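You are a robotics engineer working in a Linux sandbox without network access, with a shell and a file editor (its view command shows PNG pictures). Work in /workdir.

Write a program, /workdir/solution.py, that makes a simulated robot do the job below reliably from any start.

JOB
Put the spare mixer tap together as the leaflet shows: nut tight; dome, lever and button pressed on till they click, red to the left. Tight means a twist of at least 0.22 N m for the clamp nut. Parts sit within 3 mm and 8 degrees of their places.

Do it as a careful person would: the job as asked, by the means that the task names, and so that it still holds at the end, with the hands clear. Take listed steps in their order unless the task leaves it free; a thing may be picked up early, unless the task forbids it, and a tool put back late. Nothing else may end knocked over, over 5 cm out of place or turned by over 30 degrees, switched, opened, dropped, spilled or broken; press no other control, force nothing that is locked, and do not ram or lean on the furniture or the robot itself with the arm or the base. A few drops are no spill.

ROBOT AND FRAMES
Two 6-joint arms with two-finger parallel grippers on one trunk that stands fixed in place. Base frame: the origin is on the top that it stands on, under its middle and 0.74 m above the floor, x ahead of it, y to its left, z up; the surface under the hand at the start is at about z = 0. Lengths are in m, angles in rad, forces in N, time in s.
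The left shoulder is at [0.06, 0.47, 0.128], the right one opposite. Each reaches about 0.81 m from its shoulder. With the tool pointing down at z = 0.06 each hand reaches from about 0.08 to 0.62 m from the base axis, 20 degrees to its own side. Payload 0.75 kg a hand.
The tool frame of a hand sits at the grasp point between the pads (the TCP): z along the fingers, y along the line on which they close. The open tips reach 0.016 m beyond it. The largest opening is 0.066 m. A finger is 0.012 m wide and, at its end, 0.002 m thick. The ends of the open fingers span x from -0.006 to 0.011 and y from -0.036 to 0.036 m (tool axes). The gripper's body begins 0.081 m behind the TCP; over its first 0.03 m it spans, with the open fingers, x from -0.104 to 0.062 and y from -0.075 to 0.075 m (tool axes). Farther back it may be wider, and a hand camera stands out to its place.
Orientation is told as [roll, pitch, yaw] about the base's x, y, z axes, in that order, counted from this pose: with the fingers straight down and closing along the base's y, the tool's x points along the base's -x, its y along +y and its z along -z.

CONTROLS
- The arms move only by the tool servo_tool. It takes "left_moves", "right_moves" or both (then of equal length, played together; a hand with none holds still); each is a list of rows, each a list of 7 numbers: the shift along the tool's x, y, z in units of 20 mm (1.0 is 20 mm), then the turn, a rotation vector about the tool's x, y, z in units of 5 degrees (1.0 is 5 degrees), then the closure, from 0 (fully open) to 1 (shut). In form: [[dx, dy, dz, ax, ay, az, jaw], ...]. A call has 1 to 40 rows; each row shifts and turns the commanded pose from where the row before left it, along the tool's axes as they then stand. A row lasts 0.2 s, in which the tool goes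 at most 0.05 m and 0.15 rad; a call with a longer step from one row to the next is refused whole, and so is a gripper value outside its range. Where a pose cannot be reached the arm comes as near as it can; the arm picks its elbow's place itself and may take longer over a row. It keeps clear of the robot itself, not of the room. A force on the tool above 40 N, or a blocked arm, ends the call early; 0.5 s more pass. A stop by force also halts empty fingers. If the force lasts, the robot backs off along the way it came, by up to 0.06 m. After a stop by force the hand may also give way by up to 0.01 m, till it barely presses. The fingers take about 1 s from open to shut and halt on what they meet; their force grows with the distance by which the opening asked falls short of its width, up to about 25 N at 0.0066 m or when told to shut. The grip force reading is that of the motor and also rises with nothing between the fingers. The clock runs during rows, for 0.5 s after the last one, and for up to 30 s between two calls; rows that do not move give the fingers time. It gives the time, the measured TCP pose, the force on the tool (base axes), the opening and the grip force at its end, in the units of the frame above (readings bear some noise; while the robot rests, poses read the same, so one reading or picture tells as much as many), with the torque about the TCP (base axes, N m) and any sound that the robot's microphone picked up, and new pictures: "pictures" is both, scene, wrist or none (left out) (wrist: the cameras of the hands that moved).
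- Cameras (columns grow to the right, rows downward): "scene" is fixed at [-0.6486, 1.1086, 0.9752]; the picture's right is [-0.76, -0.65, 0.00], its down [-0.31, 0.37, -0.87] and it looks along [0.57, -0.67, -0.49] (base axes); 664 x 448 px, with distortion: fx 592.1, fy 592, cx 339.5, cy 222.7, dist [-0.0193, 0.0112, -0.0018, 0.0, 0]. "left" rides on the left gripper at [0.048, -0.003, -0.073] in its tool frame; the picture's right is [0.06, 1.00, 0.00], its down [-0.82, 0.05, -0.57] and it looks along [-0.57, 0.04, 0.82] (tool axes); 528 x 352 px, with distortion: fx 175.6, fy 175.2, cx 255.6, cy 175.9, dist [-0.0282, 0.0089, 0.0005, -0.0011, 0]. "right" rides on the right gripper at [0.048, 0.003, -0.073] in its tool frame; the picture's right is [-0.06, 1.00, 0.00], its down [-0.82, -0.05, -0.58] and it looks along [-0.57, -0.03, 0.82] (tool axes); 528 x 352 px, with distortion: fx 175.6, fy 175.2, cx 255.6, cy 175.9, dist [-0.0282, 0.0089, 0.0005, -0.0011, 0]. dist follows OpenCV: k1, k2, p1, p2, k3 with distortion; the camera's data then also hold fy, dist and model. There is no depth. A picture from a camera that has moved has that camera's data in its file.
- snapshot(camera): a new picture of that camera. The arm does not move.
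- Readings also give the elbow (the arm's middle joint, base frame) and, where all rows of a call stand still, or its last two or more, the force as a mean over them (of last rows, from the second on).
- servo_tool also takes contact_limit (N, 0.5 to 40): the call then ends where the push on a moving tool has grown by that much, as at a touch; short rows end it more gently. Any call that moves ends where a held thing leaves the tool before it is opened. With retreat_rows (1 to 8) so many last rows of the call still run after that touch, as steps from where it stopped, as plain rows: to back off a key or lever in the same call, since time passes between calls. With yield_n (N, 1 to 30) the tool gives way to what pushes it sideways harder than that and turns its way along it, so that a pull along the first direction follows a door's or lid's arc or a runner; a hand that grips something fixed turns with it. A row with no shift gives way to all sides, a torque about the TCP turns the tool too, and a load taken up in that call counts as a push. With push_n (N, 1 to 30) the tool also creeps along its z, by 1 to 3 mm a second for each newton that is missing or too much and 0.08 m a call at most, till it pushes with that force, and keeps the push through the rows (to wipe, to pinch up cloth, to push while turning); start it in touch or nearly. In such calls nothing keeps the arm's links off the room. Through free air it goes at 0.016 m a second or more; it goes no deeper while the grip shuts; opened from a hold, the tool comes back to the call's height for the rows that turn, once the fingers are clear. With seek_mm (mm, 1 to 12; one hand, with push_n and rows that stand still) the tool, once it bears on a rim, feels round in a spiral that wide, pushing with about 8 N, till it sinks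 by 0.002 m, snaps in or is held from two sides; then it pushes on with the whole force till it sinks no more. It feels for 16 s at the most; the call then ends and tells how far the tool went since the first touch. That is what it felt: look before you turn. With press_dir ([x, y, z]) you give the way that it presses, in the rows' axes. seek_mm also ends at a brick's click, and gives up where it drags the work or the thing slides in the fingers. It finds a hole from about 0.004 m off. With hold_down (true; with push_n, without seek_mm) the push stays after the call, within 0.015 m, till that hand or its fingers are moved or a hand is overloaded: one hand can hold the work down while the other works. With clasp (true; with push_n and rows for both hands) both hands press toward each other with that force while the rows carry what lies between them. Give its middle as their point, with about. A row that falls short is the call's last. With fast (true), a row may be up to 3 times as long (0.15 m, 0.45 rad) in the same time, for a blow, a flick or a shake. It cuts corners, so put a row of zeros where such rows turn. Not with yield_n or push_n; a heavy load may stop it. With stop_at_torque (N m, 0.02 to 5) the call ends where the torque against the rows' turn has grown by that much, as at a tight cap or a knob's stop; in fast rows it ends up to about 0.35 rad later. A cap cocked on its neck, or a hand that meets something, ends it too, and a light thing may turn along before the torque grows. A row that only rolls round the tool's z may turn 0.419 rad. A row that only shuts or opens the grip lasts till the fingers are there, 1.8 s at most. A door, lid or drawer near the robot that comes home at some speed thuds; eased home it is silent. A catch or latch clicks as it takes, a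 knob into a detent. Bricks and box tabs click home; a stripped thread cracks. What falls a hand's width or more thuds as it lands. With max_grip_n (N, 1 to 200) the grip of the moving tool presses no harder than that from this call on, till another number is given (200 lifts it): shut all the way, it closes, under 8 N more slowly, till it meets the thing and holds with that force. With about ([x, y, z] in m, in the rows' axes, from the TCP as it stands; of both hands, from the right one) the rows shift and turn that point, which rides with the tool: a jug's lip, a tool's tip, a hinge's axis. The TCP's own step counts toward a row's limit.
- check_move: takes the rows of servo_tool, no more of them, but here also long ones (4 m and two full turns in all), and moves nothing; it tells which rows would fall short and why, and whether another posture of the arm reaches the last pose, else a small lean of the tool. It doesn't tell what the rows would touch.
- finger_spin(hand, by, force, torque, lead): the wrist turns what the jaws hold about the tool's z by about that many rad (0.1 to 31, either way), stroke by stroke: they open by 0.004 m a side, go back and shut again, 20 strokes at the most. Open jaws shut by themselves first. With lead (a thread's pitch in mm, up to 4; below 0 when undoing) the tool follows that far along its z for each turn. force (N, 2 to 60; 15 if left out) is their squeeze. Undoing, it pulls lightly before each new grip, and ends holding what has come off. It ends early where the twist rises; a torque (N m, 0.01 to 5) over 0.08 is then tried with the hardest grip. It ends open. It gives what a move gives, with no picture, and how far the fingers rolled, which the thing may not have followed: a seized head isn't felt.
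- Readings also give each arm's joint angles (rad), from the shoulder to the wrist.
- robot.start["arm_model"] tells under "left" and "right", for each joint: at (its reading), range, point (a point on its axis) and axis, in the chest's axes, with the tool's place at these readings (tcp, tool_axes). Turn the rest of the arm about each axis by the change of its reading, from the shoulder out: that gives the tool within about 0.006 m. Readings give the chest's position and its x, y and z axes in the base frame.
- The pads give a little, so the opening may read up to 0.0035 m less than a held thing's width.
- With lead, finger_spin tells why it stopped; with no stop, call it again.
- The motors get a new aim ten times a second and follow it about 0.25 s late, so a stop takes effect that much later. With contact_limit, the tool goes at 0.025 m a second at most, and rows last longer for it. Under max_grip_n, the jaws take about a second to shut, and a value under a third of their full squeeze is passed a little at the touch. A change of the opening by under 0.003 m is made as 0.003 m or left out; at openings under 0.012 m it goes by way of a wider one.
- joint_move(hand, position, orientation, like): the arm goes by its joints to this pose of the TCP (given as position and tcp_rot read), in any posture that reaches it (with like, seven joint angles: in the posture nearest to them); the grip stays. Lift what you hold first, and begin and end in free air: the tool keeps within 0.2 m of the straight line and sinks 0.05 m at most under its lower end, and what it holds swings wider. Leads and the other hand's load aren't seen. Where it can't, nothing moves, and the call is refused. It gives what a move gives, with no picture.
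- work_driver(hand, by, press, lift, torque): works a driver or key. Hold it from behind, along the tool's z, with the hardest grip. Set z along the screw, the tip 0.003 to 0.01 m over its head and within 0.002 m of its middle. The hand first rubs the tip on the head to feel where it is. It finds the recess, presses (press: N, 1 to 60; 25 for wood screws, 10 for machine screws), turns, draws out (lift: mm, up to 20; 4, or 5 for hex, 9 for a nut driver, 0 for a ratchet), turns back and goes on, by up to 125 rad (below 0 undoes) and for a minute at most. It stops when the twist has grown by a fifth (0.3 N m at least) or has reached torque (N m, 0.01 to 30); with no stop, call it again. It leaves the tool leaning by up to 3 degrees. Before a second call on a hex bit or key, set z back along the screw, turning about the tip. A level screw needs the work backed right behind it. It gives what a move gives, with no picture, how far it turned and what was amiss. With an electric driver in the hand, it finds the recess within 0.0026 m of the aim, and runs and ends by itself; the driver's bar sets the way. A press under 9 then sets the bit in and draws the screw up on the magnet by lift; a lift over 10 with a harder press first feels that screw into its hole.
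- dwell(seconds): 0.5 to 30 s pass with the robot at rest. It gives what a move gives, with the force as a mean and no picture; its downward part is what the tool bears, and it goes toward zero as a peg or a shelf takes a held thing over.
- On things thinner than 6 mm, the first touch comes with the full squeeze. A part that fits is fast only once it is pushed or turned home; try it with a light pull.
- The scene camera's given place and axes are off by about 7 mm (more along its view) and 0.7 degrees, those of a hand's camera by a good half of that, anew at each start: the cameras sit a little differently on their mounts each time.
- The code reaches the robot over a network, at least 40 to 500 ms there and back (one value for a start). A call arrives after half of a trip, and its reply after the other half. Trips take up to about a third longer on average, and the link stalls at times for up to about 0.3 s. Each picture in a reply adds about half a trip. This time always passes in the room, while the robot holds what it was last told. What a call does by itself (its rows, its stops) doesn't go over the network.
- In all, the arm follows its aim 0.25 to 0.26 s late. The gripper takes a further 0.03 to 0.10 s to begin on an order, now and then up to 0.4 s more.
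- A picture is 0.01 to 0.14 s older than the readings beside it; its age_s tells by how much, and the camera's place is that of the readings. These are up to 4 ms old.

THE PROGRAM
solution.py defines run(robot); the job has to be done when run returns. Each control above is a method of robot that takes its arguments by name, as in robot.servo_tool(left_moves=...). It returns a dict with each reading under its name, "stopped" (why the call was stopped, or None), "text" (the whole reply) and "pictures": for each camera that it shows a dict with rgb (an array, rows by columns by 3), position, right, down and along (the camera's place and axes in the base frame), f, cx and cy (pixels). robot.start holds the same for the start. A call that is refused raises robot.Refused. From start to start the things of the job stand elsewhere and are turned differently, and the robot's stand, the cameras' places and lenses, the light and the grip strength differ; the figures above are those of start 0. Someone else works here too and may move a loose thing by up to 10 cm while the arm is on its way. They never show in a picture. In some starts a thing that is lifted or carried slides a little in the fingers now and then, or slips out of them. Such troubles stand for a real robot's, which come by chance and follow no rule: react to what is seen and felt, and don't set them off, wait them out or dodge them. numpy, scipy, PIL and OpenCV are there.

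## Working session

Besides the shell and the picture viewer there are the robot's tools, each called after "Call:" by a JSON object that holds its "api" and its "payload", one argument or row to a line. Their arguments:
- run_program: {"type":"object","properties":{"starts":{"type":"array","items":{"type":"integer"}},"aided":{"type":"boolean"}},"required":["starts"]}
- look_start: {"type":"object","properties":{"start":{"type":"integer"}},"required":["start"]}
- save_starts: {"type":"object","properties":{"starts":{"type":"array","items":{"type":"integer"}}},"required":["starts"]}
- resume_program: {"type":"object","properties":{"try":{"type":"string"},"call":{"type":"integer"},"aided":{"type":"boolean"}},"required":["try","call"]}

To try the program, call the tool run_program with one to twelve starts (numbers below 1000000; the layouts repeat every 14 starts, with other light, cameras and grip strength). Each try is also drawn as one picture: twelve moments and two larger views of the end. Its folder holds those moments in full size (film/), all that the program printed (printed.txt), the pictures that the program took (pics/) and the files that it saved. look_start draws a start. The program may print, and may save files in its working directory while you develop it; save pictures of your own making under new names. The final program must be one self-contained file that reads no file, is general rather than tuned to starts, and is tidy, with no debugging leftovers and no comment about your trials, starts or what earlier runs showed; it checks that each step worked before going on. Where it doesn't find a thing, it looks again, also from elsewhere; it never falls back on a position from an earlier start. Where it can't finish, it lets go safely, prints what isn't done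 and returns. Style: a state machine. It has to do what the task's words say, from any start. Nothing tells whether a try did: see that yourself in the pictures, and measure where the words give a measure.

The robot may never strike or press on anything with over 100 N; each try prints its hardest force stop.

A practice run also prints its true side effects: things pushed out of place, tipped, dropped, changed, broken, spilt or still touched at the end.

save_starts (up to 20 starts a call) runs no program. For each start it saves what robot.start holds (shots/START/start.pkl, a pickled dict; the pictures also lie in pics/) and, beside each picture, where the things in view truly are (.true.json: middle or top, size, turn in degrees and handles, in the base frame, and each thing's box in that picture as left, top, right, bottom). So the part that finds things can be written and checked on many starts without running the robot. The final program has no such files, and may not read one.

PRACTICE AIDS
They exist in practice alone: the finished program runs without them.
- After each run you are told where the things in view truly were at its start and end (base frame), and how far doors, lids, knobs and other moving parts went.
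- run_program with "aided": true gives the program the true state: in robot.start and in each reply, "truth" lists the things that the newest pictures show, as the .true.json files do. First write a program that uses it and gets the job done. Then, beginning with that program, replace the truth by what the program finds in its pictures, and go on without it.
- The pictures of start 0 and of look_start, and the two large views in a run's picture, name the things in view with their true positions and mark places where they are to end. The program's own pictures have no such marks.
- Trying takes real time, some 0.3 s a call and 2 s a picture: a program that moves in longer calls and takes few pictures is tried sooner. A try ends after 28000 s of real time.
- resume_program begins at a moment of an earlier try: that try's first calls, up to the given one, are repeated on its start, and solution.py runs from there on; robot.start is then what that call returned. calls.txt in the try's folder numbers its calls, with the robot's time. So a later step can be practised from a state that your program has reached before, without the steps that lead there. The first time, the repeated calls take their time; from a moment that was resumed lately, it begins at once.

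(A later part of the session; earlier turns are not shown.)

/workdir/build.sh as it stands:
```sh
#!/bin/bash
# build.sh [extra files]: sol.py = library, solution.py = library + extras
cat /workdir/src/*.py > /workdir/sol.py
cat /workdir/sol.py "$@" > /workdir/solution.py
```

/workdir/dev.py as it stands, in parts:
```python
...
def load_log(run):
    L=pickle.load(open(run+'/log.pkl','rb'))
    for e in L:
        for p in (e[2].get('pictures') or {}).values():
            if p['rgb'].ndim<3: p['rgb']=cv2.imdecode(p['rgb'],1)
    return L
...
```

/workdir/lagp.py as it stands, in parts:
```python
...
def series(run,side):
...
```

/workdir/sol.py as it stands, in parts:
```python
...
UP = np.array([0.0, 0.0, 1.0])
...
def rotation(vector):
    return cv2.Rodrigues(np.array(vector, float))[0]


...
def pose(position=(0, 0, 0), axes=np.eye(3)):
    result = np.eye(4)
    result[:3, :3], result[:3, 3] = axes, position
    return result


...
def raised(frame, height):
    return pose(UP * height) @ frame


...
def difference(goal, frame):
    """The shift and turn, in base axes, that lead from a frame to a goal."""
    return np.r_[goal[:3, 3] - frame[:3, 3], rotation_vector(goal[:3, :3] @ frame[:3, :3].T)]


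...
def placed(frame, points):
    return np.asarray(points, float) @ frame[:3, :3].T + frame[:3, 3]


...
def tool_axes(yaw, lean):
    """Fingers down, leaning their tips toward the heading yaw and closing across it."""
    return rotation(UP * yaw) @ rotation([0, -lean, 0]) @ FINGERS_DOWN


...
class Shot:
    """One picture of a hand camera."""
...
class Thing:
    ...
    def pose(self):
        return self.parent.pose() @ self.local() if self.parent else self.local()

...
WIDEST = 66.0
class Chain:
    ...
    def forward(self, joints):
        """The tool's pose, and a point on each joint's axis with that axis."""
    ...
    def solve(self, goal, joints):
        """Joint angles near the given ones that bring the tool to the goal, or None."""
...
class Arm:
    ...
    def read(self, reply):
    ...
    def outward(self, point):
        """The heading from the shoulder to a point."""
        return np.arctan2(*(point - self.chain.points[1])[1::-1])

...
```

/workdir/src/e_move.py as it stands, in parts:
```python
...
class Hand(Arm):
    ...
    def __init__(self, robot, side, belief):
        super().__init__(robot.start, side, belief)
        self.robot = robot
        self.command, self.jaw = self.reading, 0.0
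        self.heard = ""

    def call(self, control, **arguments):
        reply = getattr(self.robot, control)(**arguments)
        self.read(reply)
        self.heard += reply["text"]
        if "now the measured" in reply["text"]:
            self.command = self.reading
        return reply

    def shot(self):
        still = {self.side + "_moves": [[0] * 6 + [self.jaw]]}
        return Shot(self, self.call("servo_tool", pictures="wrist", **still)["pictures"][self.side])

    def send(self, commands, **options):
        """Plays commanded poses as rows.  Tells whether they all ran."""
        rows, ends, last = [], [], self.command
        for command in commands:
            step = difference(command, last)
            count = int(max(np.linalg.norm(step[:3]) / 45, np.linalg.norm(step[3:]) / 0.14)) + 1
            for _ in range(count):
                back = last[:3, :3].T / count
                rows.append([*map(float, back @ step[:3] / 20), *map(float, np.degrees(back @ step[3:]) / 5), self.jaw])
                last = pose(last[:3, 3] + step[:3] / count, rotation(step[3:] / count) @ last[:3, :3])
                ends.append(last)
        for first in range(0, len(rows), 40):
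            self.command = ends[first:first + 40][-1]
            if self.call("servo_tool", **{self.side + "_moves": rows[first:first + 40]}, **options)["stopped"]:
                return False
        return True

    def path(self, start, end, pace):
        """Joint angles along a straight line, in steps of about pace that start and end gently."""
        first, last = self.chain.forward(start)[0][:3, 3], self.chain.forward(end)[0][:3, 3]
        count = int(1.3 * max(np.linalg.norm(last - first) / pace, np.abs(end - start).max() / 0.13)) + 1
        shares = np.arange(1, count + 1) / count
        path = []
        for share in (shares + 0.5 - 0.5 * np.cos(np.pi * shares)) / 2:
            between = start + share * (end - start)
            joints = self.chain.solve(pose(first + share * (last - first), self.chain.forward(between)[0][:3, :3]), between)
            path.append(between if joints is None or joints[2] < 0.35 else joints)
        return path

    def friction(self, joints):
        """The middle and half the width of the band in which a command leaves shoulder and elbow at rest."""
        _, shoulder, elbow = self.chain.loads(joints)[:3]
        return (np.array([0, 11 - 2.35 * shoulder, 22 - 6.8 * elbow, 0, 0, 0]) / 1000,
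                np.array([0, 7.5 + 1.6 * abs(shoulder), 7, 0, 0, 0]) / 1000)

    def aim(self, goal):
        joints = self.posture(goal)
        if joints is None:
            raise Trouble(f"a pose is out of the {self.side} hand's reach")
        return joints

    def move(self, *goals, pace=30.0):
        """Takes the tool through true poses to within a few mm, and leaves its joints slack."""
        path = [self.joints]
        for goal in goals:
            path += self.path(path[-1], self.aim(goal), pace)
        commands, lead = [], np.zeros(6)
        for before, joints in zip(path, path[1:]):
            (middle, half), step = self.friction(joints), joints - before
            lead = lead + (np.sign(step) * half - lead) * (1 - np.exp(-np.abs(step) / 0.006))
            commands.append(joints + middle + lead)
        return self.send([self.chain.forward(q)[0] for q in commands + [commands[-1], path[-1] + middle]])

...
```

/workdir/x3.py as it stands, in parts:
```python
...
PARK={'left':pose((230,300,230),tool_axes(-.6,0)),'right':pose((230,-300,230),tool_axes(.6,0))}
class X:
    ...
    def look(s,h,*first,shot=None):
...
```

```bash
cd /workdir && cat > kp.py <<'E'
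from lagp import *
from plot import *
np.set_printoptions(precision=2,suppress=True,linewidth=220,formatter={'float':'{:6.2f}'.format})
for side,ids in (('left',list(range(30,40))+list(range(109,120))),('right',range(69,79))):
    L=load_log('runs/013_start0'); a,o=series('runs/013_start0',side)
    for e in o:
        if e['i'] in ids:
            r=L[e['i']][2]; tool,P,A=a.chain.forward(e['q']); J=np.vstack([np.cross(A,tool[:3,3]-P).T/1000,A.T]); tau=J.T@np.r_[r[side+'_force'],r[side+'_ft_torque']]
            print(e['i'],'lag',(e['qc']-e['q'])*1e3,'tau',tau,'Jz',J[2]*1e3)
E
cat plot.py | head -30; python3 kp.py
```

```text
import numpy as np,cv2
def plot(series,w=520,h=400,title=''):
    im=np.full((h,w,3),255,np.uint8); A=np.vstack([np.c_[s[0],s[1]] for s in series]); lo,hi=A.min(0),A.max(0); hi=np.maximum(hi,lo+1e-9)
    f=lambda x,y:(int(40+(x-lo[0])/(hi[0]-lo[0])*(w-55)),int(h-25-(y-lo[1])/(hi[1]-lo[1])*(h-50)))
    for ax in (0,1):
        st=10**np.floor(np.log10((hi[ax]-lo[ax])/2)); st*=2 if (hi[ax]-lo[ax])/st>10 else 1
        for v in np.arange(np.ceil(lo[ax]/st)*st,hi[ax],st):
            a,b=(f(v,lo[1]),f(v,hi[1])) if ax==0 else (f(lo[0],v),f(hi[0],v)); cv2.line(im,a,b,(225,225,225)); cv2.putText(im,f'{v:.3g}',(a[0]-8,h-8) if ax==0 else (2,a[1]+4),0,.36,(0,0,0))
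    for s,c in zip(series,[(200,0,0),(0,0,220),(0,150,0),(0,140,200),(150,0,150),(0,0,0)]*3):
        P=[f(x,y) for x,y in zip(s[0],s[1])]
        for p in P: cv2.circle(im,p,2,c,-1)
        if len(s)<3:
            for a,b in zip(P,P[1:]): cv2.line(im,a,b,c,1,cv2.LINE_AA)
    cv2.putText(im,title,(45,15),0,.5,(0,0,0)); return im
30 lag [  1.41 -37.50   5.01  -4.46  -6.58   6.36] tau [  0.10  -1.96  -6.82   0.10  -5.63  -0.00] Jz [ -0.00 -558.37 -320.88  -0.65 -20.79  -0.00]
31 lag [  1.41 -37.50   5.33  -4.46  -6.90   6.36] tau [  0.28  -1.52  -6.31   0.17  -5.34  -0.01] Jz [ -0.00 -558.36 -320.88  -0.65 -20.79  -0.00]
32 lag [  2.20 -30.00  -3.45  -4.52  -3.60   7.16] tau [  0.27   3.65   2.57   0.18   0.58   0.01] Jz [ -0.00 -558.14 -321.27  -0.65 -21.19  -0.00]
33 lag [  2.84 -25.28  13.09  -4.42 -10.85   7.93] tau [  0.19  -2.30  -5.36   0.13  -3.93  -0.02] Jz [ -0.00 -560.92 -324.05  -0.69 -23.97  -0.00]
34 lag [  2.78 -24.58  11.52  -4.41  -9.97   7.86] tau [ -0.63  -2.50  -5.16  -0.19  -3.64  -0.02] Jz [ -0.00 -560.78 -324.04  -0.70 -23.97  -0.00]
35 lag [  2.74 -26.03  14.48  -4.29  -8.48   7.16] tau [ -0.15  -4.43  -7.55  -0.04  -4.72  -0.02] Jz [ -0.00 -560.87 -323.64  -0.73 -24.56  -0.00]
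36 lag [  2.15  -7.43  23.57  -2.93  -8.18   7.50] tau [ -0.09  -7.22  -9.14  -0.05  -4.66  -0.01] Jz [ -0.00 -563.01 -328.62  -1.00 -30.10  -0.00]
37 lag [  2.25  40.96  28.08  -3.40 -16.05   8.18] tau [  0.01 -16.16 -11.91  -0.04  -2.58  -0.01] Jz [ -0.00 -563.82 -336.36  -0.93 -38.95  -0.00]
38 lag [  0.00   0.00   0.00   0.00   0.00   0.00] tau [  0.59   0.17  -0.52   0.09  -0.34   0.01] Jz [ -0.00 -564.04 -339.08  -0.64 -42.08  -0.00]
39 lag [ -0.16   0.21  -0.38   0.04   0.16  -0.17] tau [  0.74  -0.40  -0.23   0.12   0.01  -0.03] Jz [ -0.00 -563.99 -339.08  -0.65 -42.08  -0.00]
109 lag [  5.59  -6.79  21.04   8.93  -5.51   0.81] tau [ -0.77  -4.41  -5.64  -0.47  -3.10   0.02] Jz [ -0.00 -563.10 -327.82   0.11 -27.75  -0.00]
110 lag [  8.60 -10.19  11.55   7.71  -1.65   1.85] tau [ -1.47  -2.57  -4.38  -0.41  -2.98  -0.00] Jz [ -0.00 -560.99 -326.00   0.30 -25.97  -0.00]
111 lag [  7.47  -9.47   9.61   9.62  -0.47   2.43] tau [ -1.80  -2.59  -4.81  -0.61  -3.26  -0.08] Jz [ -0.00 -560.83 -325.98  -0.07 -25.96  -0.00]
112 lag [  9.07  -4.06   0.53   9.43   1.20   4.07] tau [ -1.51   3.81   5.93  -0.45   3.62  -0.04] Jz [ -0.00 -560.30 -325.59  -0.09 -25.56  -0.00]
113 lag [ 10.28   3.12   8.76  12.14  -9.25  -0.20] tau [ -2.07  -1.84  -1.45  -0.66  -0.23   0.01] Jz [ -0.00 -561.40 -326.57  -0.66 -26.54  -0.00]
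114 lag [ 10.08   2.26   9.96  12.17  -9.59  -0.40] tau [ -2.37  -2.29  -1.72  -0.78  -0.26   0.05] Jz [ -0.00 -561.57 -326.57  -0.66 -26.54  -0.00]
115 lag [ 11.26  28.35  19.81  12.07 -18.51   5.13] tau [ -2.15 -11.17  -8.28  -0.80  -1.91  -0.10] Jz [ -0.00 -562.89 -331.61  -0.62 -31.88  -0.00]
116 lag [  0.00   0.00   0.00   0.00   0.00   0.00] tau [ -0.71   0.62   2.58  -0.16   1.90  -0.04] Jz [ -0.00 -562.72 -336.36   0.22 -37.00  -0.00]
117 lag [  0.00   0.00   0.00   0.00   0.00   0.00] tau [ -0.04   0.82   2.44   0.07   1.69  -0.07] Jz [ -0.00 -562.48 -346.66   0.75 -48.51  -0.00]
118 lag [  0.00   0.00   0.00   0.00   0.00   0.00] tau [ -0.39  -3.45  -1.22   0.23   0.40  -0.02] Jz [ -0.00 -562.82 -355.57   1.05 -58.88  -0.00]
119 lag [  0.11   1.87  -2.90  -0.06   3.03   0.14] tau [ -0.37   0.11   1.08   0.22   0.72   0.05] Jz [ -0.00 -562.74 -355.91   1.06 -59.27  -0.00]
69 lag [ -0.87 -39.05  26.06  -0.23 -17.25  -5.67] tau [  0.68  -3.22  -6.66   0.20  -4.80   0.05] Jz [  0.00 -557.67 -322.23  -8.36 -22.14  -0.00]
70 lag [ -0.94 -38.35  24.81  -0.22 -16.71  -5.75] tau [  0.30  -2.10  -5.75   0.07  -4.49   0.04] Jz [  0.00 -557.53 -322.22  -8.36 -22.14  -0.00]
71 lag [ -0.13 -37.54  29.23  -0.32 -20.93  -4.96] tau [  0.53  -1.25  -4.20   0.23  -3.36   0.03] Jz [  0.00 -557.72 -322.43  -8.35 -22.34  -0.00]
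72 lag [  0.94 -19.54  18.51  -0.74  -8.10  -2.43] tau [  0.41  -4.74  -6.77  -0.06  -3.93  -0.02] Jz [  0.00 -558.14 -326.34  -8.24 -26.32  -0.00]
73 lag [  0.95 -18.58  16.72  -0.74  -6.27  -2.51] tau [  0.81  -3.91  -6.25   0.21  -3.86  -0.01] Jz [  0.00 -558.14 -326.53  -8.24 -26.52  -0.00]
74 lag [  0.44   1.44  11.71   1.17  -1.22  -2.43] tau [  0.47  -3.61  -4.27   0.09  -2.02   0.02] Jz [  0.00 -558.22 -329.69  -8.47 -30.47  -0.01]
75 lag [  0.98  12.78  15.57   7.32  -4.02   3.20] tau [ -0.00  -6.09  -5.47  -0.32  -1.82  -0.04] Jz [  0.00 -558.99 -330.32  -9.43 -32.90  -0.01]
76 lag [  4.32  20.52  16.19   6.02  -5.54   1.02] tau [ -0.01  -6.64  -4.90  -0.38  -1.03   0.04] Jz [  0.00 -559.22 -328.98  -8.94 -34.24  -0.01]
77 lag [  9.35  20.04  18.33   8.91  -9.00   5.40] tau [ -0.73  -8.60  -5.21  -0.58  -0.42  -0.12] Jz [  0.00 -559.04 -325.15  -9.21 -33.88  -0.01]
78 lag [  9.46  21.25  11.56   8.98   0.56   5.01] tau [ -0.93  -8.62  -6.48  -0.60  -1.49  -0.11] Jz [  0.00 -559.18 -325.53  -9.17 -34.66  -0.01]
```

```bash
cd /workdir && python3 - <<'E'
s=open('src/e_move.py').read()
s=s.replace('''        self.command, self.jaw = self.reading, 0.0
''','''        self.command, self.slack, self.jaw = self.reading, self.joints, 0.0
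        self.play = np.zeros((2, 6))
''')
s=s.replace('''            self.command = self.reading
        return reply''','''            self.command, self.slack = self.reading, self.joints + self.friction(self.joints)[0]
        return reply''')
i=s.index('    def shot(self)'); j=s.index('    def path(')
s=s[:i]+'''    def send(self, commands, **options):
        """Plays commanded joint angles as rows.  Returns the last reply."""
        rows, ends, last = [], [], self.command
        for command in commands:
            step = difference(self.chain.forward(command)[0], last)
            count = int(max(np.linalg.norm(step[:3]) / 45, np.linalg.norm(step[3:]) / 0.14)) + 1
            for _ in range(count):
                back = last[:3, :3].T / count
                rows.append([*map(float, back @ step[:3] / 20), *map(float, np.degrees(back @ step[3:]) / 5), self.jaw])
                last = pose(last[:3, 3] + step[:3] / count, rotation(step[3:] / count) @ last[:3, :3])
                ends.append(last)
        for first in range(0, len(rows), 40):
            self.command = ends[first:first + 40][-1]
            reply = self.call("servo_tool", **{self.side + "_moves": rows[first:first + 40]}, **options)
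            if reply["stopped"]:
                break
        return reply

    def shot(self):
        return Shot(self, self.send([self.slack], pictures="wrist")["pictures"][self.side])

'''+s[j:]
s=s.replace('np.array([0, 7.5 + 1.6 * abs(shoulder), 7, 0, 0, 0]) / 1000)','np.array([2.2, 7.5 + 1.6 * abs(shoulder), 7, 3.5, 3.5, 3.5]) / 1000)')
i=s.index('    def move(')
s=s[:i]+'''    def move(self, *goals, pace=30.0, onward=False):
        """Takes the tool through true poses to within a few mm, and leaves its joints slack."""
        path = [self.joints]
        for goal in goals:
            path += self.path(path[-1], self.aim(goal), pace)
        bias = onward * (self.slack - self.joints - self.friction(self.joints)[0])
        commands, lead = [], np.zeros(6)
        for before, joints in zip(path, path[1:]):
            (middle, half), step = self.friction(joints), joints - before
            lead = lead + (np.sign(step) * half - lead) * (1 - np.exp(-np.abs(step) / 0.003))
            commands.append(joints + middle + bias + lead)
        self.slack = path[-1] + middle + bias
        self.play[:] = 0
        return not self.send(commands + [commands[-1], self.slack])["stopped"]

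    def levers(self):
        """How the TCP shifts with each joint."""
        tool, points, axes = self.chain.forward(self.joints)
        return np.cross(axes, tool[:3, 3] - points).T

    def trim(self, offset, joints=(0, 1, 4), rows=1, learn=0.8):
        """Shifts the tool a little with three joints alone, learning how much play each has."""
        joints = list(joints)
        levers, before = self.levers()[:, joints], self.reading[:3, 3]
        wanted = np.linalg.solve(levers, offset)
        way = np.sign(wanted) * (np.abs(wanted) * np.linalg.norm(levers, axis=0) > 0.15)
        side = (way > 0).astype(int)
        pulse = self.slack.copy()
        pulse[joints] += way * (np.abs(wanted) + self.friction(self.joints)[1][joints] + self.play[side, joints])
        self.send([pulse] * rows)
        moved = np.linalg.solve(levers, self.reading[:3, 3] - before)
        self.slack = self.slack.copy()
        self.slack[joints] += moved
        self.play[side, joints] += learn * way * (wanted - moved)

    def lead(self):
        """How far the command lies below the place at which it would leave the tool slack."""
        slack = self.chain.forward(self.joints + self.friction(self.joints)[0])[0]
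        return slack[2, 3] - self.command[2, 3]

    def grip(self, opening, force=200):
        self.jaw = float(np.clip(1 - opening / WIDEST, 0, 1))
        self.send([self.slack], max_grip_n=force)


'''
open('src/e_move.py','w').write(s)
E
cat > y.py <<'E'
def run2(robot):
    s=X(robot); s.H['right'].move(PARK['right']); h=s.H['left']; rng=np.random.default_rng(0); c=s.body.pose()[:3,3]
    def rt(e): return rotation(UP*-h.outward(h.pose()[:3,3]))@e[:3]
    R=tool_axes(h.outward(c),np.radians(10))
    h.move(pose(c+UP*170,R)); s.look(h)
    for J,rows in (((0,1,4),1),((3,1,4),1),((0,1,4),2),((3,1,4),2)):
        print('joints',J,'rows',rows)
        h.move(pose(c+UP*175,R)); g=pose(c+UP*150,R); h.move(g,pace=8)
        for k in range(4):
            out=[]
            for i in range(4):
                e=difference(g,h.pose()); out.append(rt(e))
                if i<3: h.trim(e[:3],J,rows)
            h.send([h.slack]); out.append(rt(difference(g,h.pose())))
            print(np.round(out,1).tolist(),'play',h.play[:,list(J)].ravel()*1e3,'tilt',difference(g,h.pose())[3:]*57.3)
            g=pose(np.r_[rng.normal(size=2)*.8,-2 if k<2 else 0])@g
        g=raised(h.pose(),-12); h.move(g,pace=4,onward=True); print('onward',rt(difference(g,h.pose())),difference(g,h.pose())[3:]*57.3)
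    # pressing on the board
    p=placed(s.body.pose(),(55,-20,30)); R=tool_axes(h.outward(p),0); h.move(pose(c+UP*170,R)); h.grip(0)
    for ratio in (0,.35,.7):
        h.move(pose(p+UP*140,R),pose(p+UP*24,R)); s.look(h); g=pose(p+UP*21,R)
        for i in range(2): h.trim(difference(g,h.pose())[:3])
        q0=h.joints; r0=h.pose(); print('ratio',ratio,'tip z',r0[2,3]-17.5,'Jz',h.levers()[2])
        for d in (18,24,30,40,50,60,70):
            r=h.send([h.slack+np.array([0,d,ratio*max(d-24,0),0,0,0])/1e3]*2); e=difference(h.pose(),r0)
            print(d,'dq',(h.joints-q0)*1e3,'d',rt(e),'F',rt(np.array(r['left_force'])))
            if r['stopped']: break
E
./build.sh dev.py x3.py y.py && python3 -c "import solution"
```

```text
(no output)
```

Call:
{"api": "run_program", "payload": {
  "starts": [0],
  "aided": true
}}

```text
start 0: the program crashed; ended at 87 s after 79 calls; force stops 0; side effects: none; picture: runs/014_start0/film.png
truly, at the start (base frame, m): tap body middle [0.352, -0.004, 0.054], turned -153.0 degrees; base seal middle [0.241, 0.176, 0.014], turned -89.0 degrees; chrome plinth middle [0.249, -0.229, 0.009], turned -91.0 degrees; bearing ring middle [0.329, 0.177, 0.015], turned -89.0 degrees; swivel spout middle [0.36, 0.266, 0.033], turned -89.0 degrees; bearing ring middle [0.417, 0.179, 0.015], turned -89.0 degrees; tap cartridge middle [0.422, -0.32, 0.036], turned -91.0 degrees; clamp nut middle [0.337, -0.23, 0.012], turned -91.0 degrees; chrome dome middle [0.425, -0.232, 0.015], turned -91.0 degrees; tap lever middle [0.288, -0.318, 0.018], turned -91.0 degrees; index button middle [0.2, 0.373, 0.006], turned -87.0 degrees; green tray middle [0.328, 0.221, 0.013], turned -89.0 degrees; yellow tray middle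 [0.336, -0.274, 0.006], turned -91.0 degrees; tap leaflet middle [0.607, 0.014, 0.133], turned -90.0 degrees
truly, at the end (base frame, m): tap body middle [0.352, -0.004, 0.054], turned -153.0 degrees; base seal middle [0.241, 0.176, 0.014], turned -89.0 degrees; chrome plinth middle [0.249, -0.229, 0.009], turned -91.0 degrees; bearing ring middle [0.329, 0.177, 0.015], turned -89.0 degrees; swivel spout middle [0.36, 0.266, 0.033], turned -89.0 degrees; bearing ring middle [0.417, 0.179, 0.015], turned -89.0 degrees; tap cartridge middle [0.422, -0.32, 0.036], turned -91.0 degrees; clamp nut middle [0.337, -0.23, 0.012], turned -91.0 degrees; chrome dome middle [0.425, -0.232, 0.015], turned -91.0 degrees; tap lever middle [0.288, -0.318, 0.018], turned -91.0 degrees; yellow tray middle [0.336, -0.274, 0.006], turned -91.0 degrees; tap leaflet middle [0.607, 0.014, 0.133], turned -90.0 degrees; green tray middle [0.328, 0.221, 0.013], turned -89.0 degrees; yellow tea towel middle [0.288, -0.587, 0.028], its own corners [[0.285, -0.63, 0.001], [0.256, -0.708, 0.001], [0.338, -0.592, 0.001], [0.334, -0.453, 0.001]], 19% lying open
1.5], [-0.3, 1.1, -0.3], [-0.1, 1.1, -0.0], [0.6, 1.0, 1.4]] play [ 3.28 -6.04 -0.64 -4.6   6.09 -3.66] tilt [-0.36 -1.37  0.04]
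onward [-0.28  0.24 -0.59] [ 0.16 -0.03  0.02]
joints (0, 1, 4) rows 2
[[-0.5, -0.3, 1.3], [0.3, -0.0, -3.3], [-1.3, -0.3, -3.6], [0.3, 0.7, 1.6], [-0.3, 0.8, 1.3]] play [ 0.   -4.68  0.   -1.02  2.48 -2.02] tilt [-0.55 -0.07  0.1 ]
[[-0.3, 0.3, -0.7], [-0.3, 0.1, 0.1], [-0.1, 0.1, -2.8], [-0.2, -0.2, -0.7], [-0.8, 0.2, 0.6]] play [ 0.1  -8.61  0.   -1.02  3.19  0.7 ] tilt [-0.55 -0.06  0.1 ]
[[-1.4, 0.9, -1.4], [0.3, -0.1, 0.4], [-0.0, -0.4, -0.7], [-0.1, -0.3, -0.6], [0.8, -0.5, -0.3]] play [-0.05 -9.65 -0.18 -0.56  3.53 -0.38] tilt [-1.13 -0.43  0.04]
[[-0.2, -0.0, -0.3], [0.1, -0.1, 0.3], [0.4, -0.1, 0.1], [-0.5, -0.2, -0.0], [-0.6, -0.0, -0.4]] play [-0.05 -9.53 -2.16 -0.56  3.19 -0.63] tilt [-0.99 -0.34 -0.02]
onward [-0.32 -0.2   0.51] [ 0.1   0.06 -0.  ]
joints (3, 1, 4) rows 2
[[-0.8, -0.2, 0.3], [1.2, 0.9, -1.3], [0.7, 0.4, -1.4], [-0.2, 0.4, -1.1], [-0.2, 0.4, -1.2]] play [ 3.04 -2.06  1.45 -3.75  3.7  -4.51] tilt [-0.12  0.03  0.06]
[[0.1, 1.1, -3.2], [-0.2, -0.4, 2.1], [-0.2, -0.7, 0.7], [-0.3, 0.3, -1.3], [-1.5, 0.2, -0.9]] play [ 1.2  -2.69  1.45 -2.37  0.57 -3.02] tilt [-0.11  0.23  0.03]
[[-1.1, -0.7, -2.9], [0.2, 0.4, -1.8], [1.2, 0.6, 0.2], [0.9, -0.5, -0.2], [0.9, -0.5, -0.4]] play [ 1.77 -2.69  4.89 -3.8   3.04 -3.58] tilt [-0.76 -0.24  0.04]
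[[0.5, -0.7, -0.4], [0.6, -0.2, 1.0], [-1.5, -0.1, -1.2], [0.6, -0.2, 0.5], [0.9, -0.1, 0.5]] play [ 1.77 -4.02  1.47 -2.68  1.16 -6.08] tilt [-0.89 -0.46  0.06]
onward [0.92 0.11 1.67] [-0.18 -0.25  0.02]
Traceback (most recent call last):
  File "solution.py", line 891, in run
    try: run2(robot)
         ~~~~^^^^^^^
  File "solution.py", line 911, in run2
    p=placed(s.body.pose(),(55,-20,30)); R=tool_axes(h.outward(p),0); h.move(pose(c+UP*170,R)); h.grip(0)
                                                                      ~~~~~~^^^^^^^^^^^^^^^^^^
  File "solution.py", line 632, in move
    path += self.path(path[-1], self.aim(goal), pace)
                                ~~~~~~~~^^^^^^
  File "solution.py", line 625, in aim
    raise Trouble(f"a pose is out of the {self.side} hand's reach")
<run_path>.Trouble: a pose is out of the left hand's reach
```

```bash
cd /workdir && head -18 runs/014_start0/printed.txt | cut -c1-200; python3 lagp.py runs/014_start0 left 4 24; python3 lagp.py runs/014_start0 left 42 60
```

```text
0 t=0 look l {'tray': 0.93, 'body': 0.83} cam moved [ 2.65  8.01  1.35  0.68  0.89 -0.2 ]
0 t=0 look r {'tray': 0.97, 'body': 0.85} cam moved [ 2.73 -3.97  7.44  0.82  3.1  -1.12]
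3 t=7 look l {'tray': 0.91, 'body': 0.75} cam moved [-0.03 -1.83  0.04  0.38  0.42 -0.14]
joints (0, 1, 4) rows 1
[[-1.6, 0.3, 3.3], [0.7, -2.0, 0.1], [-0.9, -2.1, -0.8], [-0.9, 0.4, -0.7], [-0.9, 0.1, -2.5]] play [-2.82  0.06 -3.8   2.38  0.73  1.17] tilt [-0.15  0.24  0.15]
[[-0.7, 0.1, -4.5], [0.1, -0.1, -1.3], [0.1, 0.1, 0.4], [-0.5, 0.1, -1.4], [-1.3, 0.0, -2.3]] play [-2.82 -1.77 -3.8   2.38  1.89  0.82] tilt [-0.3   0.16  0.1 ]
[[-1.1, 0.5, -4.3], [-0.0, 0.5, -1.8], [0.5, 0.5, 0.3], [1.0, 0.6, 0.1], [1.6, 0.4, 0.3]] play [-0.55 -1.87  0.32  2.38  3.96  1.31] tilt [-1.01 -0.42 -0.17]
[[1.1, 0.2, 0.3], [1.2, -0.3, 0.2], [1.0, 0.3, -0.1], [-1.2, -0.1, -0.5], [-1.3, -1.2, 0.7]] play [-1.16 -1.87  4.02  1.92  4.48  1.31] tilt [-0.54  0.01 -0.08]
onward [0.72 0.92 0.38] [-0.13 -0.21  0.14]
joints (3, 1, 4) rows 1
[[-1.7, 0.3, 1.8], [-0.9, -0.3, -3.1], [1.4, -0.4, -3.6], [-0.2, 0.1, -0.6], [-0.5, -0.3, -0.4]] play [-1.13 -4.22 -1.01  0.86  6.18 -0.57] tilt [-0.29  0.2   0.03]
[[0.1, -1.3, -2.4], [0.8, -0.3, 0.3], [1.2, 0.4, 1.2], [1.0, 0.4, 0.7], [0.9, 0.4, 0.4]] play [ 0.53 -3.54  8.27  0.61  5.96 -0.57] tilt [-0.35 -0.44  0.13]
[[0.6, 0.0, -1.6], [0.3, -0.3, 1.4], [-0.6, 0.4, 0.1], [1.2, -0.4, -1.7], [1.8, -0.4, -1.9]] play [-1.14 -6.04  7.61 -1.02  4.09 -5.13] tilt [-0.75 -0.55  0.1 ]
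[[0.9, -2.1, -1.9], [-2.0, -0.2, -1.5], [-0.3, 1.1, -0.3], [-0.1, 1.1, -0.0], [0.6, 1.0, 1.4]] play [ 3.28 -6.04 -0.64 -4.6   6.09 -3.66] tilt [-0.36 -1.37  0.04]
onward [-0.28  0.24 -0.59] [ 0.16 -0.03  0.02]
joints (0, 1, 4) rows 2
[[-0.5, -0.3, 1.3], [0.3, -0.0, -3.3], [-1.3, -0.3, -3.6], [0.3, 0.7, 1.6], [-0.3, 0.8, 1.3]] play [ 0.   -4.68  0.   -1.02  2.48 -2.02] tilt [-0.55 -0.07  0.1 ]
[[-0.3, 0.3, -0.7], [-0.3, 0.1, 0.1], [-0.1, 0.1, -2.8], [-0.2, -0.2, -0.7], [-0.8, 0.2, 0.6]] play [ 0.1  -8.61  0.   -1.02  3.19  0.7 ] tilt [-0.55 -0.06  0.1 ]
  4   1.3  3 dcmd [  -1.7  -11.7    3.1   -1.7   -0.3   -0.5] dq [  -0.6   -2.8    4.5    0.1   -1.7   -0.6] lag [  -1.8  -19.6    0.9    2.6    0.9    0.6] c [   1.4    1.2   -1.9   -0.7    1.2    0.8] 65.9
  5   1.9  6 dcmd [  -0.1   -7.5   96.3   -0.0  -89.0    0.4] dq [  -0.5   -8.8   97.7   -0.0  -91.0    0.3] lag [  -1.5  -18.3   -0.5    2.6    2.9    0.8] c [  -0.1    0.9   -1.6   -0.6    2.2    0.5] 65.9
  6   0.8  1 dcmd [  -2.7  -27.8    0.0    0.0   11.0   -0.0] dq [  -3.6   -2.0   -8.0   -1.2   19.0   -3.5] lag [  -0.5  -44.1    7.5    3.7   -5.1    4.3] c [   0.5   -0.1    1.4    0.5   -1.8   -1.0] 65.9
  7   0.8  1 dcmd [   4.4   21.5   -0.0   -0.0   -7.1    0.0] dq [  -0.1   -1.8    1.1   -0.1   -9.3   -0.1] lag [   4.0  -20.8    6.5    3.9   -2.9    4.3] c [   0.7   -0.3   -1.7    0.6    0.5   -0.9] 65.9
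  8   0.8  1 dcmd [   3.0   21.3   -0.0   -0.0    4.3    0.0] dq [   4.6    1.1   -1.7   -0.5    1.7    2.6] lag [   2.4   -0.6    8.2    4.4   -0.3    1.7] c [   1.1    0.6    0.1    0.1    0.8    1.5] 65.9
  9   0.9  1 dcmd [  -4.4  -22.4    0.0    0.0   -5.6   -0.0] dq [  -0.4   -1.0   -4.1   -0.1    4.1    0.5] lag [  -1.6  -21.9   12.3    4.5  -10.0    1.2] c [  -0.4   -0.4   -0.9    0.3   -0.3   -0.0] 65.9
 10   0.8  1 dcmd [   0.0   29.9    0.0   -0.0    9.4    0.0] dq [  -1.3    4.9    1.2    2.2    3.9   -0.7] lag [  -0.3    3.1   11.1    2.2   -4.5    1.9] c [   0.9   -0.2   -2.0   -1.0    1.8    0.6] 65.9
 11   0.8  1 dcmd [  -0.5    1.9   -0.0   -0.0   -4.2   -0.0] dq [   0.4    4.0   -1.8    0.2    1.8   -0.6] lag [  -1.3    0.9   12.9    2.1  -10.6    2.5] c [   0.4   -0.3   -0.2   -1.2    1.0    1.2] 65.9
 12   0.8  1 dcmd [   0.5  -45.5    0.0   -0.0   -0.0    0.0] dq [   0.9   -2.7   -0.5   -2.5   -2.7    2.2] lag [  -1.6  -41.8   13.4    4.5   -7.9    0.2] c [  -0.4    0.4    0.3    1.3    2.7   -1.0] 65.9
 13   0.8  1 dcmd [  -0.0   19.3    0.0    0.0   -3.3    0.0] dq [  -0.2   -0.9   -1.1   -0.0   -3.0   -0.2] lag [  -1.4  -21.6   14.5    4.6   -8.1    0.4] c [  -0.2   -0.7    1.4    1.4   -0.3   -0.8] 65.9
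 14   0.9  1 dcmd [  -0.2   30.6    0.0   -0.0   10.7    0.0] dq [  -0.9    1.4    5.4    2.3    0.2   -1.2] lag [  -0.8    7.6    9.2    2.3    2.3    1.6] c [   0.6   -2.0    4.0   -0.9   -1.5    0.4] 65.9
 15   0.8  1 dcmd [  -0.7    2.5   -0.0    0.0   -4.9   -0.0] dq [   0.1    1.2    4.4    0.0   -1.6    0.1] lag [  -1.5    8.9    4.8    2.2   -1.0    1.5] c [   0.6    0.8   -0.3   -1.0    0.1    0.3] 65.9
 16   0.8  1 dcmd [  -0.7  -45.5    0.0   -0.0    0.8    0.0] dq [   0.5   -1.7    2.1   -0.8    0.6    4.6] lag [  -2.8  -34.9    2.7    3.1   -0.8   -3.1] c [   0.0    0.4   -2.5   -0.1    0.5    2.7] 65.9
 17   0.8  1 dcmd [   1.9   19.6    0.0    0.0    4.9   -0.0] dq [  -0.4    1.1   -1.7   -0.0    4.6    0.6] lag [  -0.5  -16.4    4.4    3.1   -0.6   -3.6] c [   0.4   -0.6   -0.8   -0.1    1.9    2.1] 65.9
 18   0.8  1 dcmd [  -2.0    0.0   -0.0   -0.0   -9.5    0.0] dq [  -0.9   -0.2    0.1   -0.0    0.2    0.1] lag [  -1.7  -16.2    4.3    3.1  -10.3   -3.8] c [  -0.7   -0.4   -0.8   -0.1   -0.3   -0.0] 65.9
 19   0.8  1 dcmd [   6.2   -0.2    0.0    0.0   -4.8    0.0] dq [   1.0   -0.8    0.7    0.3   -1.9   -2.1] lag [   3.6  -15.5    3.6    2.8  -13.2   -1.7] c [   0.3    0.4   -1.5   -0.4    1.6    0.0] 65.9
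 20   1.0  1 dcmd [  -5.8   25.4    0.0   -0.0   -3.8    0.0] dq [  -1.6   -0.1   -0.1    2.1  -10.8   -1.9] lag [  -0.7   10.0    3.7    0.7   -6.2    0.2] c [  -0.1    0.5   -2.4   -0.6    2.4   -0.1] 65.9
 21   0.9  1 dcmd [   1.0  -26.1    0.0    0.0    6.3   -0.0] dq [  -0.6    2.3   -0.3   -3.9    0.0    0.1] lag [   0.9  -18.4    4.0    4.6    0.0    0.1] c [   0.5    0.2   -2.1    0.4    2.4   -0.2] 65.9
 22   1.8  6 dcmd [  -0.1    0.5   39.1   -0.1  -39.6    0.4] dq [   0.8    0.9   39.3    2.3  -36.2   -1.3] lag [   0.1  -18.8    3.8    2.2   -3.4    1.8] c [  -0.2   -0.7   -0.4   -0.9   -0.4    1.1] 65.9
 23   1.4  4 dcmd [   0.2    3.6 -137.8    0.7  126.3   -1.1] dq [   2.3   -4.1 -133.7   -1.5  124.8    1.4] lag [  -2.0  -11.1   -0.3    4.4   -1.9   -0.8] c [  -0.6   -0.6   -0.7    0.6    0.8   -0.3] 65.9
 24   2.1  7 dcmd [  -0.2   -7.2   95.8    0.2  -88.5    0.2] dq [   0.1    0.2   91.0   -0.1  -89.1    1.0] lag [  -2.3  -18.4    4.4    4.8   -1.2   -1.5] c [  -0.7    1.3   -2.7    0.7    2.9   -1.2] 65.9
 42   1.4  4 dcmd [   0.1    4.6 -137.5  -21.0  119.5   -0.0] dq [  -1.1   -3.9 -137.7  -19.8  118.0   -1.5] lag [   0.1   -8.6    0.1    0.7    1.9    1.5] c [  -0.3    0.4   -0.5    0.2    0.7    1.4] 65.9
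 43   2.0  7 dcmd [  -0.2   -7.5   96.4    0.2  -88.8    0.2] dq [  -0.0   -2.4   98.4   -0.9  -86.0    0.6] lag [  -0.1  -13.8   -1.9    1.8   -0.9    1.1] c [  -0.3   -0.2   -1.9    1.1    1.7    0.8] 65.9
 44   1.0  2 dcmd [   2.8  -24.0    0.0   -0.0    5.8    0.0] dq [   0.7   -3.2   -9.7   -0.1   12.9    0.6] lag [   2.1  -34.5    7.8    1.9   -8.1    0.5] c [  -0.9   -1.0   -0.2    1.2    0.7    0.2] 65.9
 45   1.1  2 dcmd [  -2.2   42.9   -0.0    0.0   -2.6   -0.0] dq [  -0.2   -0.8    1.3   -1.1   -9.4    0.0] lag [   0.1    9.1    6.5    3.1   -1.3    0.5] c [  -0.7   -0.2   -1.5    0.4    1.2    0.2] 65.9
 46   1.0  2 dcmd [   2.2    4.7    0.0   -0.0    2.1   -0.0] dq [   1.8    9.0   -0.4    0.1    9.4    0.8] lag [   0.5    4.8    6.9    2.9   -8.5   -0.3] c [  -0.5   -0.2   -0.1    0.2    0.8   -0.6] 65.9
 47   0.8  1 dcmd [  -0.9  -23.3    0.0    0.0   -1.1   -0.0] dq [   0.6    0.7   -2.0   -1.2   -0.7    0.7] lag [  -1.0  -19.2    8.9    4.1   -9.0   -1.0] c [  -1.1   -0.9    0.9    1.4   -0.5   -1.3] 65.9
 48   1.2  2 dcmd [  -2.7   25.1    0.0   -0.0    3.1    0.0] dq [  -0.4   -0.0    2.7    0.1   -2.7   -0.4] lag [  -3.3    5.8    6.2    4.0   -3.2   -0.6] c [  -0.7   -0.9    1.2   -0.7   -1.8   -0.9] 65.9
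 49   1.0  2 dcmd [   2.3  -40.8    0.0   -0.0    1.2    0.0] dq [  -0.0    1.3  -12.1    0.1   12.9   -0.2] lag [  -0.9  -36.2   18.3    3.9  -14.9   -0.5] c [  -0.6   -0.1   -0.7   -0.7   -0.7   -0.8] 65.9
 50   1.0  2 dcmd [  -0.0   40.5   -0.0    0.0    0.8   -0.0] dq [  -0.6    1.0    5.1    0.1   -5.1   -0.6] lag [  -0.4    3.4   13.2    3.8   -8.9    0.1] c [  -0.0    0.9   -1.8   -0.9    1.5   -0.2] 65.9
 51   0.8  1 dcmd [  -0.6  -24.9   -0.0   -0.0   -4.4   -0.0] dq [   0.8    0.3    4.2   -0.2   -7.5    0.9] lag [  -1.7  -21.8    9.0    4.0   -5.8   -0.8] c [  -0.8    1.6   -3.0   -0.7    1.9   -1.1] 65.9
 52   1.0  2 dcmd [  -3.8   26.7    0.0   -0.0   11.4    0.0] dq [  -1.7    0.5    4.0   -0.1    4.5    1.3] lag [  -3.9    4.3    5.1    4.1    1.1   -2.1] c [  -1.1    0.0    0.1   -0.6    0.4   -1.4] 65.9
 53   1.0  2 dcmd [   2.1  -37.5    0.0   -0.0   -7.8    0.0] dq [  -0.5   -0.4   -2.7    0.1    1.1   -0.6] lag [  -1.2  -32.8    7.8    4.0   -7.8   -1.5] c [  -0.6    0.4   -0.2   -0.6    1.3   -0.8] 65.9
 54   1.0  2 dcmd [   1.3   37.0   -0.0    0.0    3.3   -0.0] dq [  -0.0    0.4   -0.4    0.4   -0.1   -2.1] lag [   0.2    3.8    8.2    3.7   -4.5    0.6] c [  -0.5    0.0    0.2   -1.0   -0.7    1.3] 65.9
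 55   1.0  1 dcmd [  -1.8  -25.2   -0.0   -0.0   -0.4    0.0] dq [  -0.4    0.3   -0.1    0.2    4.8   -0.5] lag [  -1.2  -21.7    8.2    3.5   -9.7    1.0] c [  -0.1   -0.2    0.2   -1.2    0.5    1.7] 65.9
 56   1.1  2 dcmd [   0.0   25.6    0.0   -0.0    4.0    0.0] dq [  -0.0   -1.2    4.0    0.0   -2.9   -0.0] lag [  -1.1    5.1    4.2    3.5   -2.8    1.0] c [  -0.1    0.9   -2.8   -1.2    1.4    1.7] 65.9
 57   1.0  2 dcmd [  -0.0  -36.9    0.0    0.0   -2.8    0.0] dq [  -0.1    0.4   -1.3    0.1    2.9   -0.2] lag [  -1.0  -32.2    5.5    3.4   -8.5    1.2] c [   0.1    0.5   -1.5   -1.2    0.5    1.9] 65.9
 58   1.0  2 dcmd [  -0.1   12.0   -0.0   -0.0   -3.7   -0.0] dq [  -0.0   -0.6    1.0   -0.3   -5.4    1.0] lag [  -1.1  -19.6    4.5    3.7   -6.8    0.2] c [   0.1    1.1   -0.5   -1.0   -0.1    0.9] 65.9
 59   0.8  1 dcmd [  -0.1   -0.1   -0.0    0.0    0.8    0.0] dq [   0.4    0.6   -2.4   -0.1    1.8    0.3] lag [  -1.6  -20.3    7.0    3.8   -7.7   -0.2] c [  -0.3    0.5   -0.0   -0.9   -1.9    0.5] 65.9
 60   1.9  6 dcmd [  -0.1    0.2   39.7   -0.0  -39.9    0.3] dq [  -0.4   -0.1   42.1   -0.0  -44.0   -0.1] lag [  -1.2  -20.1    4.6    3.7   -3.6    0.2] c [   0.2    0.6   -0.1   -0.9    1.1    0.6] 65.9
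```

```bash
cd /workdir && cat > y.py <<'E'
def run2(robot):
    s=X(robot); s.H['right'].move(PARK['right']); h=s.H['left']; rng=np.random.default_rng(0); c=s.body.pose()[:3,3]
    def rt(e): return rotation(UP*-h.outward(h.pose()[:3,3]))@e[:3]
    R=tool_axes(h.outward(c),np.radians(10))
    h.move(pose(c+UP*170,R)); s.look(h); h.move(pose(c+UP*150,R),pace=8)
    for n in (1,6):
        last=0
        for d in (13,-13,13,-13,0):
            q0=h.joints; r0=h.pose(); h.send([h.slack+np.array([0,last+(d-last)*(k+1)/n,0,0,0,0])/1e3 for k in range(n)]); last=d
            print('ramp',n,d,'dq',(h.joints-q0)*1e3,rt(difference(h.pose(),r0)))
    for J,rows in (((0,2,4),1),((3,2,4),1),((0,2,4),2),((3,2,4),2)):
        print('joints',J,'rows',rows)
        h.move(pose(c+UP*170,R)); g=pose(c+UP*150,R); h.move(g,pace=8)
        for k in range(4):
            out=[]
            for i in range(4):
                e=difference(g,h.pose()); out.append(rt(e))
                if i<3: h.trim(e[:3],J,rows)
            h.send([h.slack]); out.append(rt(difference(g,h.pose())))
            print(np.round(out,1).tolist(),'play',h.play[:,list(J)].ravel()*1e3,'tilt',difference(g,h.pose())[3:]*57.3)
            g=pose(np.r_[rng.normal(size=2)*.8,-2 if k<2 else 0])@g
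        g=raised(h.pose(),-12); h.move(g,pace=4,onward=True); print('onward',rt(difference(g,h.pose())),difference(g,h.pose())[3:]*57.3)
    # pressing on the board
    p=placed(s.body.pose(),(55,-20,30)); h.move(pose(c+UP*170,R)); h.grip(0); h.move(pose(p+UP*150,R)); R=tool_axes(h.outward(p),0)
    for ratio in (0,.6,1.2):
        h.move(pose(p+UP*90,R),pose(p+UP*24,R)); s.look(h); g=pose(p+UP*20,R)
        for i in range(2): h.trim(difference(g,h.pose())[:3],(0,2,4))
        q0=h.joints; r0=h.pose(); print('ratio',ratio,'tip z',r0[2,3]-17.5,'Jz',h.levers()[2]); last=0
        for d in (18,24,30,40,50,60,70):
            r=h.send([h.slack+np.array([0,x,ratio*max(x-20,0),0,0,0])/1e3 for x in np.linspace(last,d,5)[1:]]); e=difference(h.pose(),r0); last=d
            print(d,'dq',(h.joints-q0)*1e3,'d',rt(e),'F',rt(np.array(r['left_force'])))
            if r['stopped']: break
E
./build.sh dev.py x3.py y.py && python3 -c "import solution"
```

```text
(no output)
```

Call:
{"api": "run_program", "payload": {
  "starts": [0],
  "aided": true
}}

```text
start 0: the program ran to its end; ended at 150 s after 125 calls; force stops 2, the hardest at 40 N; side effects: mixer body is still touched; picture: runs/015_start0/film.png
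truly, at the start (base frame, m): tap body middle [0.352, -0.004, 0.054], turned -153.0 degrees; base seal middle [0.241, 0.176, 0.014], turned -89.0 degrees; chrome plinth middle [0.249, -0.229, 0.009], turned -91.0 degrees; bearing ring middle [0.329, 0.177, 0.015], turned -89.0 degrees; swivel spout middle [0.36, 0.266, 0.033], turned -89.0 degrees; bearing ring middle [0.417, 0.179, 0.015], turned -89.0 degrees; tap cartridge middle [0.422, -0.32, 0.036], turned -91.0 degrees; clamp nut middle [0.337, -0.23, 0.012], turned -91.0 degrees; chrome dome middle [0.425, -0.232, 0.015], turned -91.0 degrees; tap lever middle [0.288, -0.318, 0.018], turned -91.0 degrees; index button middle [0.2, 0.373, 0.006], turned -87.0 degrees; green tray middle [0.328, 0.221, 0.013], turned -89.0 degrees; yellow tray middle [0.336, -0.274, 0.006], turned -91.0 degrees; tap leaflet middle [0.607, 0.014, 0.133], turned -90.0 degrees
truly, at the end (base frame, m): tap body middle [0.352, -0.004, 0.054], turned -153.0 degrees; base seal middle [0.241, 0.176, 0.014], turned -89.0 degrees; chrome plinth middle [0.249, -0.229, 0.009], turned -91.0 degrees; swivel spout middle [0.36, 0.266, 0.033], turned -89.0 degrees; bearing ring middle [0.417, 0.179, 0.015], turned -89.0 degrees; tap cartridge middle [0.422, -0.32, 0.036], turned -91.0 degrees; clamp nut middle [0.337, -0.23, 0.012], turned -91.0 degrees; chrome dome middle [0.425, -0.232, 0.015], turned -91.0 degrees; tap lever middle [0.288, -0.318, 0.018], turned -91.0 degrees; green tray middle [0.328, 0.221, 0.013], turned -89.0 degrees; yellow tray middle [0.336, -0.274, 0.006], turned -91.0 degrees; tap leaflet middle [0.607, 0.014, 0.133], turned -90.0 degrees; yellow tea towel middle [0.288, -0.587, 0.028], its own corners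 [[0.285, -0.63, 0.001], [0.256, -0.708, 0.001], [0.338, -0.592, 0.001], [0.334, -0.453, 0.001]], 19% lying open
  0.  ]
18 dq [ 0.4   2.42 -2.37 -0.01 -0.05  0.4 ] d [ 0.45 -0.21 -0.6 ] F [-22.14  -0.28   0.7 ]
24 dq [ 0.48  2.89 -2.88 -0.01 -0.01  0.48] d [ 0.54 -0.26 -0.7 ] F [-13.73   0.32   4.  ]
30 dq [ 0.45  6.13 -8.88  0.06  6.75  0.39] d [ 0.53 -0.26 -0.68] F [-22.81   0.16   6.  ]
40 dq [ 0.36  6.78 -9.71  0.07  6.94  0.3 ] d [ 0.67 -0.21 -0.78] F [-1.25 -0.51 15.2 ]
50 dq [ 0.36  6.77 -9.71  0.07  6.94  0.29] d [ 0.67 -0.21 -0.78] F [-2.4  -0.84 19.9 ]
60 dq [  0.34  10.14 -15.59   0.14  13.45   0.21] d [ 0.66 -0.21 -0.86] F [-21.48   0.85  17.8 ]
70 dq [  0.42  11.33 -17.78   0.16  15.46   0.26] d [ 0.75 -0.25 -0.86] F [-9.48 -0.08 23.8 ]
106 t=124 look l {'body': 0.91} cam moved [ 0.2   0.11  0.01  0.07  0.08 -0.03]
ratio 0.6 tip z 31.452805682741747 Jz [  -0.   -536.34 -295.5    -2.15   -3.42    0.  ]
18 dq [-0.5   1.16 -1.13  2.11  1.92 -1.04] d [-0.18 -0.14 -0.29] F [12.87  1.08  7.4 ]
24 dq [-0.49 -0.46  1.85  2.07 -1.43 -0.99] d [-0.18 -0.14 -0.3 ] F [ 6.45 -1.13  7.7 ]
30 dq [-0.41  0.01  1.34  2.07 -1.39 -0.91] d [-0.09 -0.19 -0.4 ] F [19.56 -0.94 14.7 ]
40 dq [-0.49 -0.36  2.02  2.07 -1.7  -0.98] d [-0.18 -0.14 -0.4 ] F [10.46  0.48 15.6 ]
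50 dq [-1.15 -0.73  3.04  4.12 -3.39 -2.15] d [-0.09 -0.19 -0.5 ] F [13.1   0.42 20.3 ]
60 dq [-1.23 -1.1   3.71  4.13 -3.69 -2.22] d [-0.18 -0.15 -0.5 ] F [-4.92 -0.06 17.2 ]
   >> 115 servo_tool ['stopped in row 4 (left hand): the force on the tool passed its limit at 40 N (the readings are from after the stop); the commanded pose is now the measured one']
70 dq [-3.98 -2.96  6.11  2.02 -6.2  -1.42] d [-0.17  1.72 -0.22] F [ 4.65 -0.28  1.6 ]
117 t=140 look l {'body': 0.92} cam moved [-0.14  0.12  0.27  0.05  0.04  0.  ]
ratio 1.2 tip z 31.88874246966747 Jz [  -0.   -538.22 -298.6    -1.01   -6.84   -0.  ]
18 dq [-1.05  0.8   1.21  2.08  0.96  0.39] d [-0.58  0.16 -0.79] F [-10.92   0.87   0.  ]
24 dq [-0.68  1.51 -0.11  1.06  3.6   1.03] d [-0.81  0.16 -0.78] F [-12.89   0.71   2.  ]
30 dq [-0.6   2.67 -1.93  1.09  6.25  1.09] d [-0.94  0.11 -0.87] F [ 5.1  -0.04 10.7 ]
40 dq [-0.57 -1.22  5.61  1.01 -2.39  1.17] d [-0.94  0.11 -0.99] F [ 6.21  0.65 13.9 ]
50 dq [-0.76 -4.57 11.8   1.99 -9.25  0.74] d [-0.99  0.02 -1.01] F [13.59  0.95 17.7 ]
   >> 125 servo_tool ['stopped in row 4 (left hand): the force on the tool passed its limit at 40 N (the readings are from after the stop); the commanded pose is now the measured one']
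60 dq [-1.01 -5.06 11.66  2.   -8.62  0.49] d [-1.04  0.15 -0.71] F [5.09 0.41 1.2 ]
```

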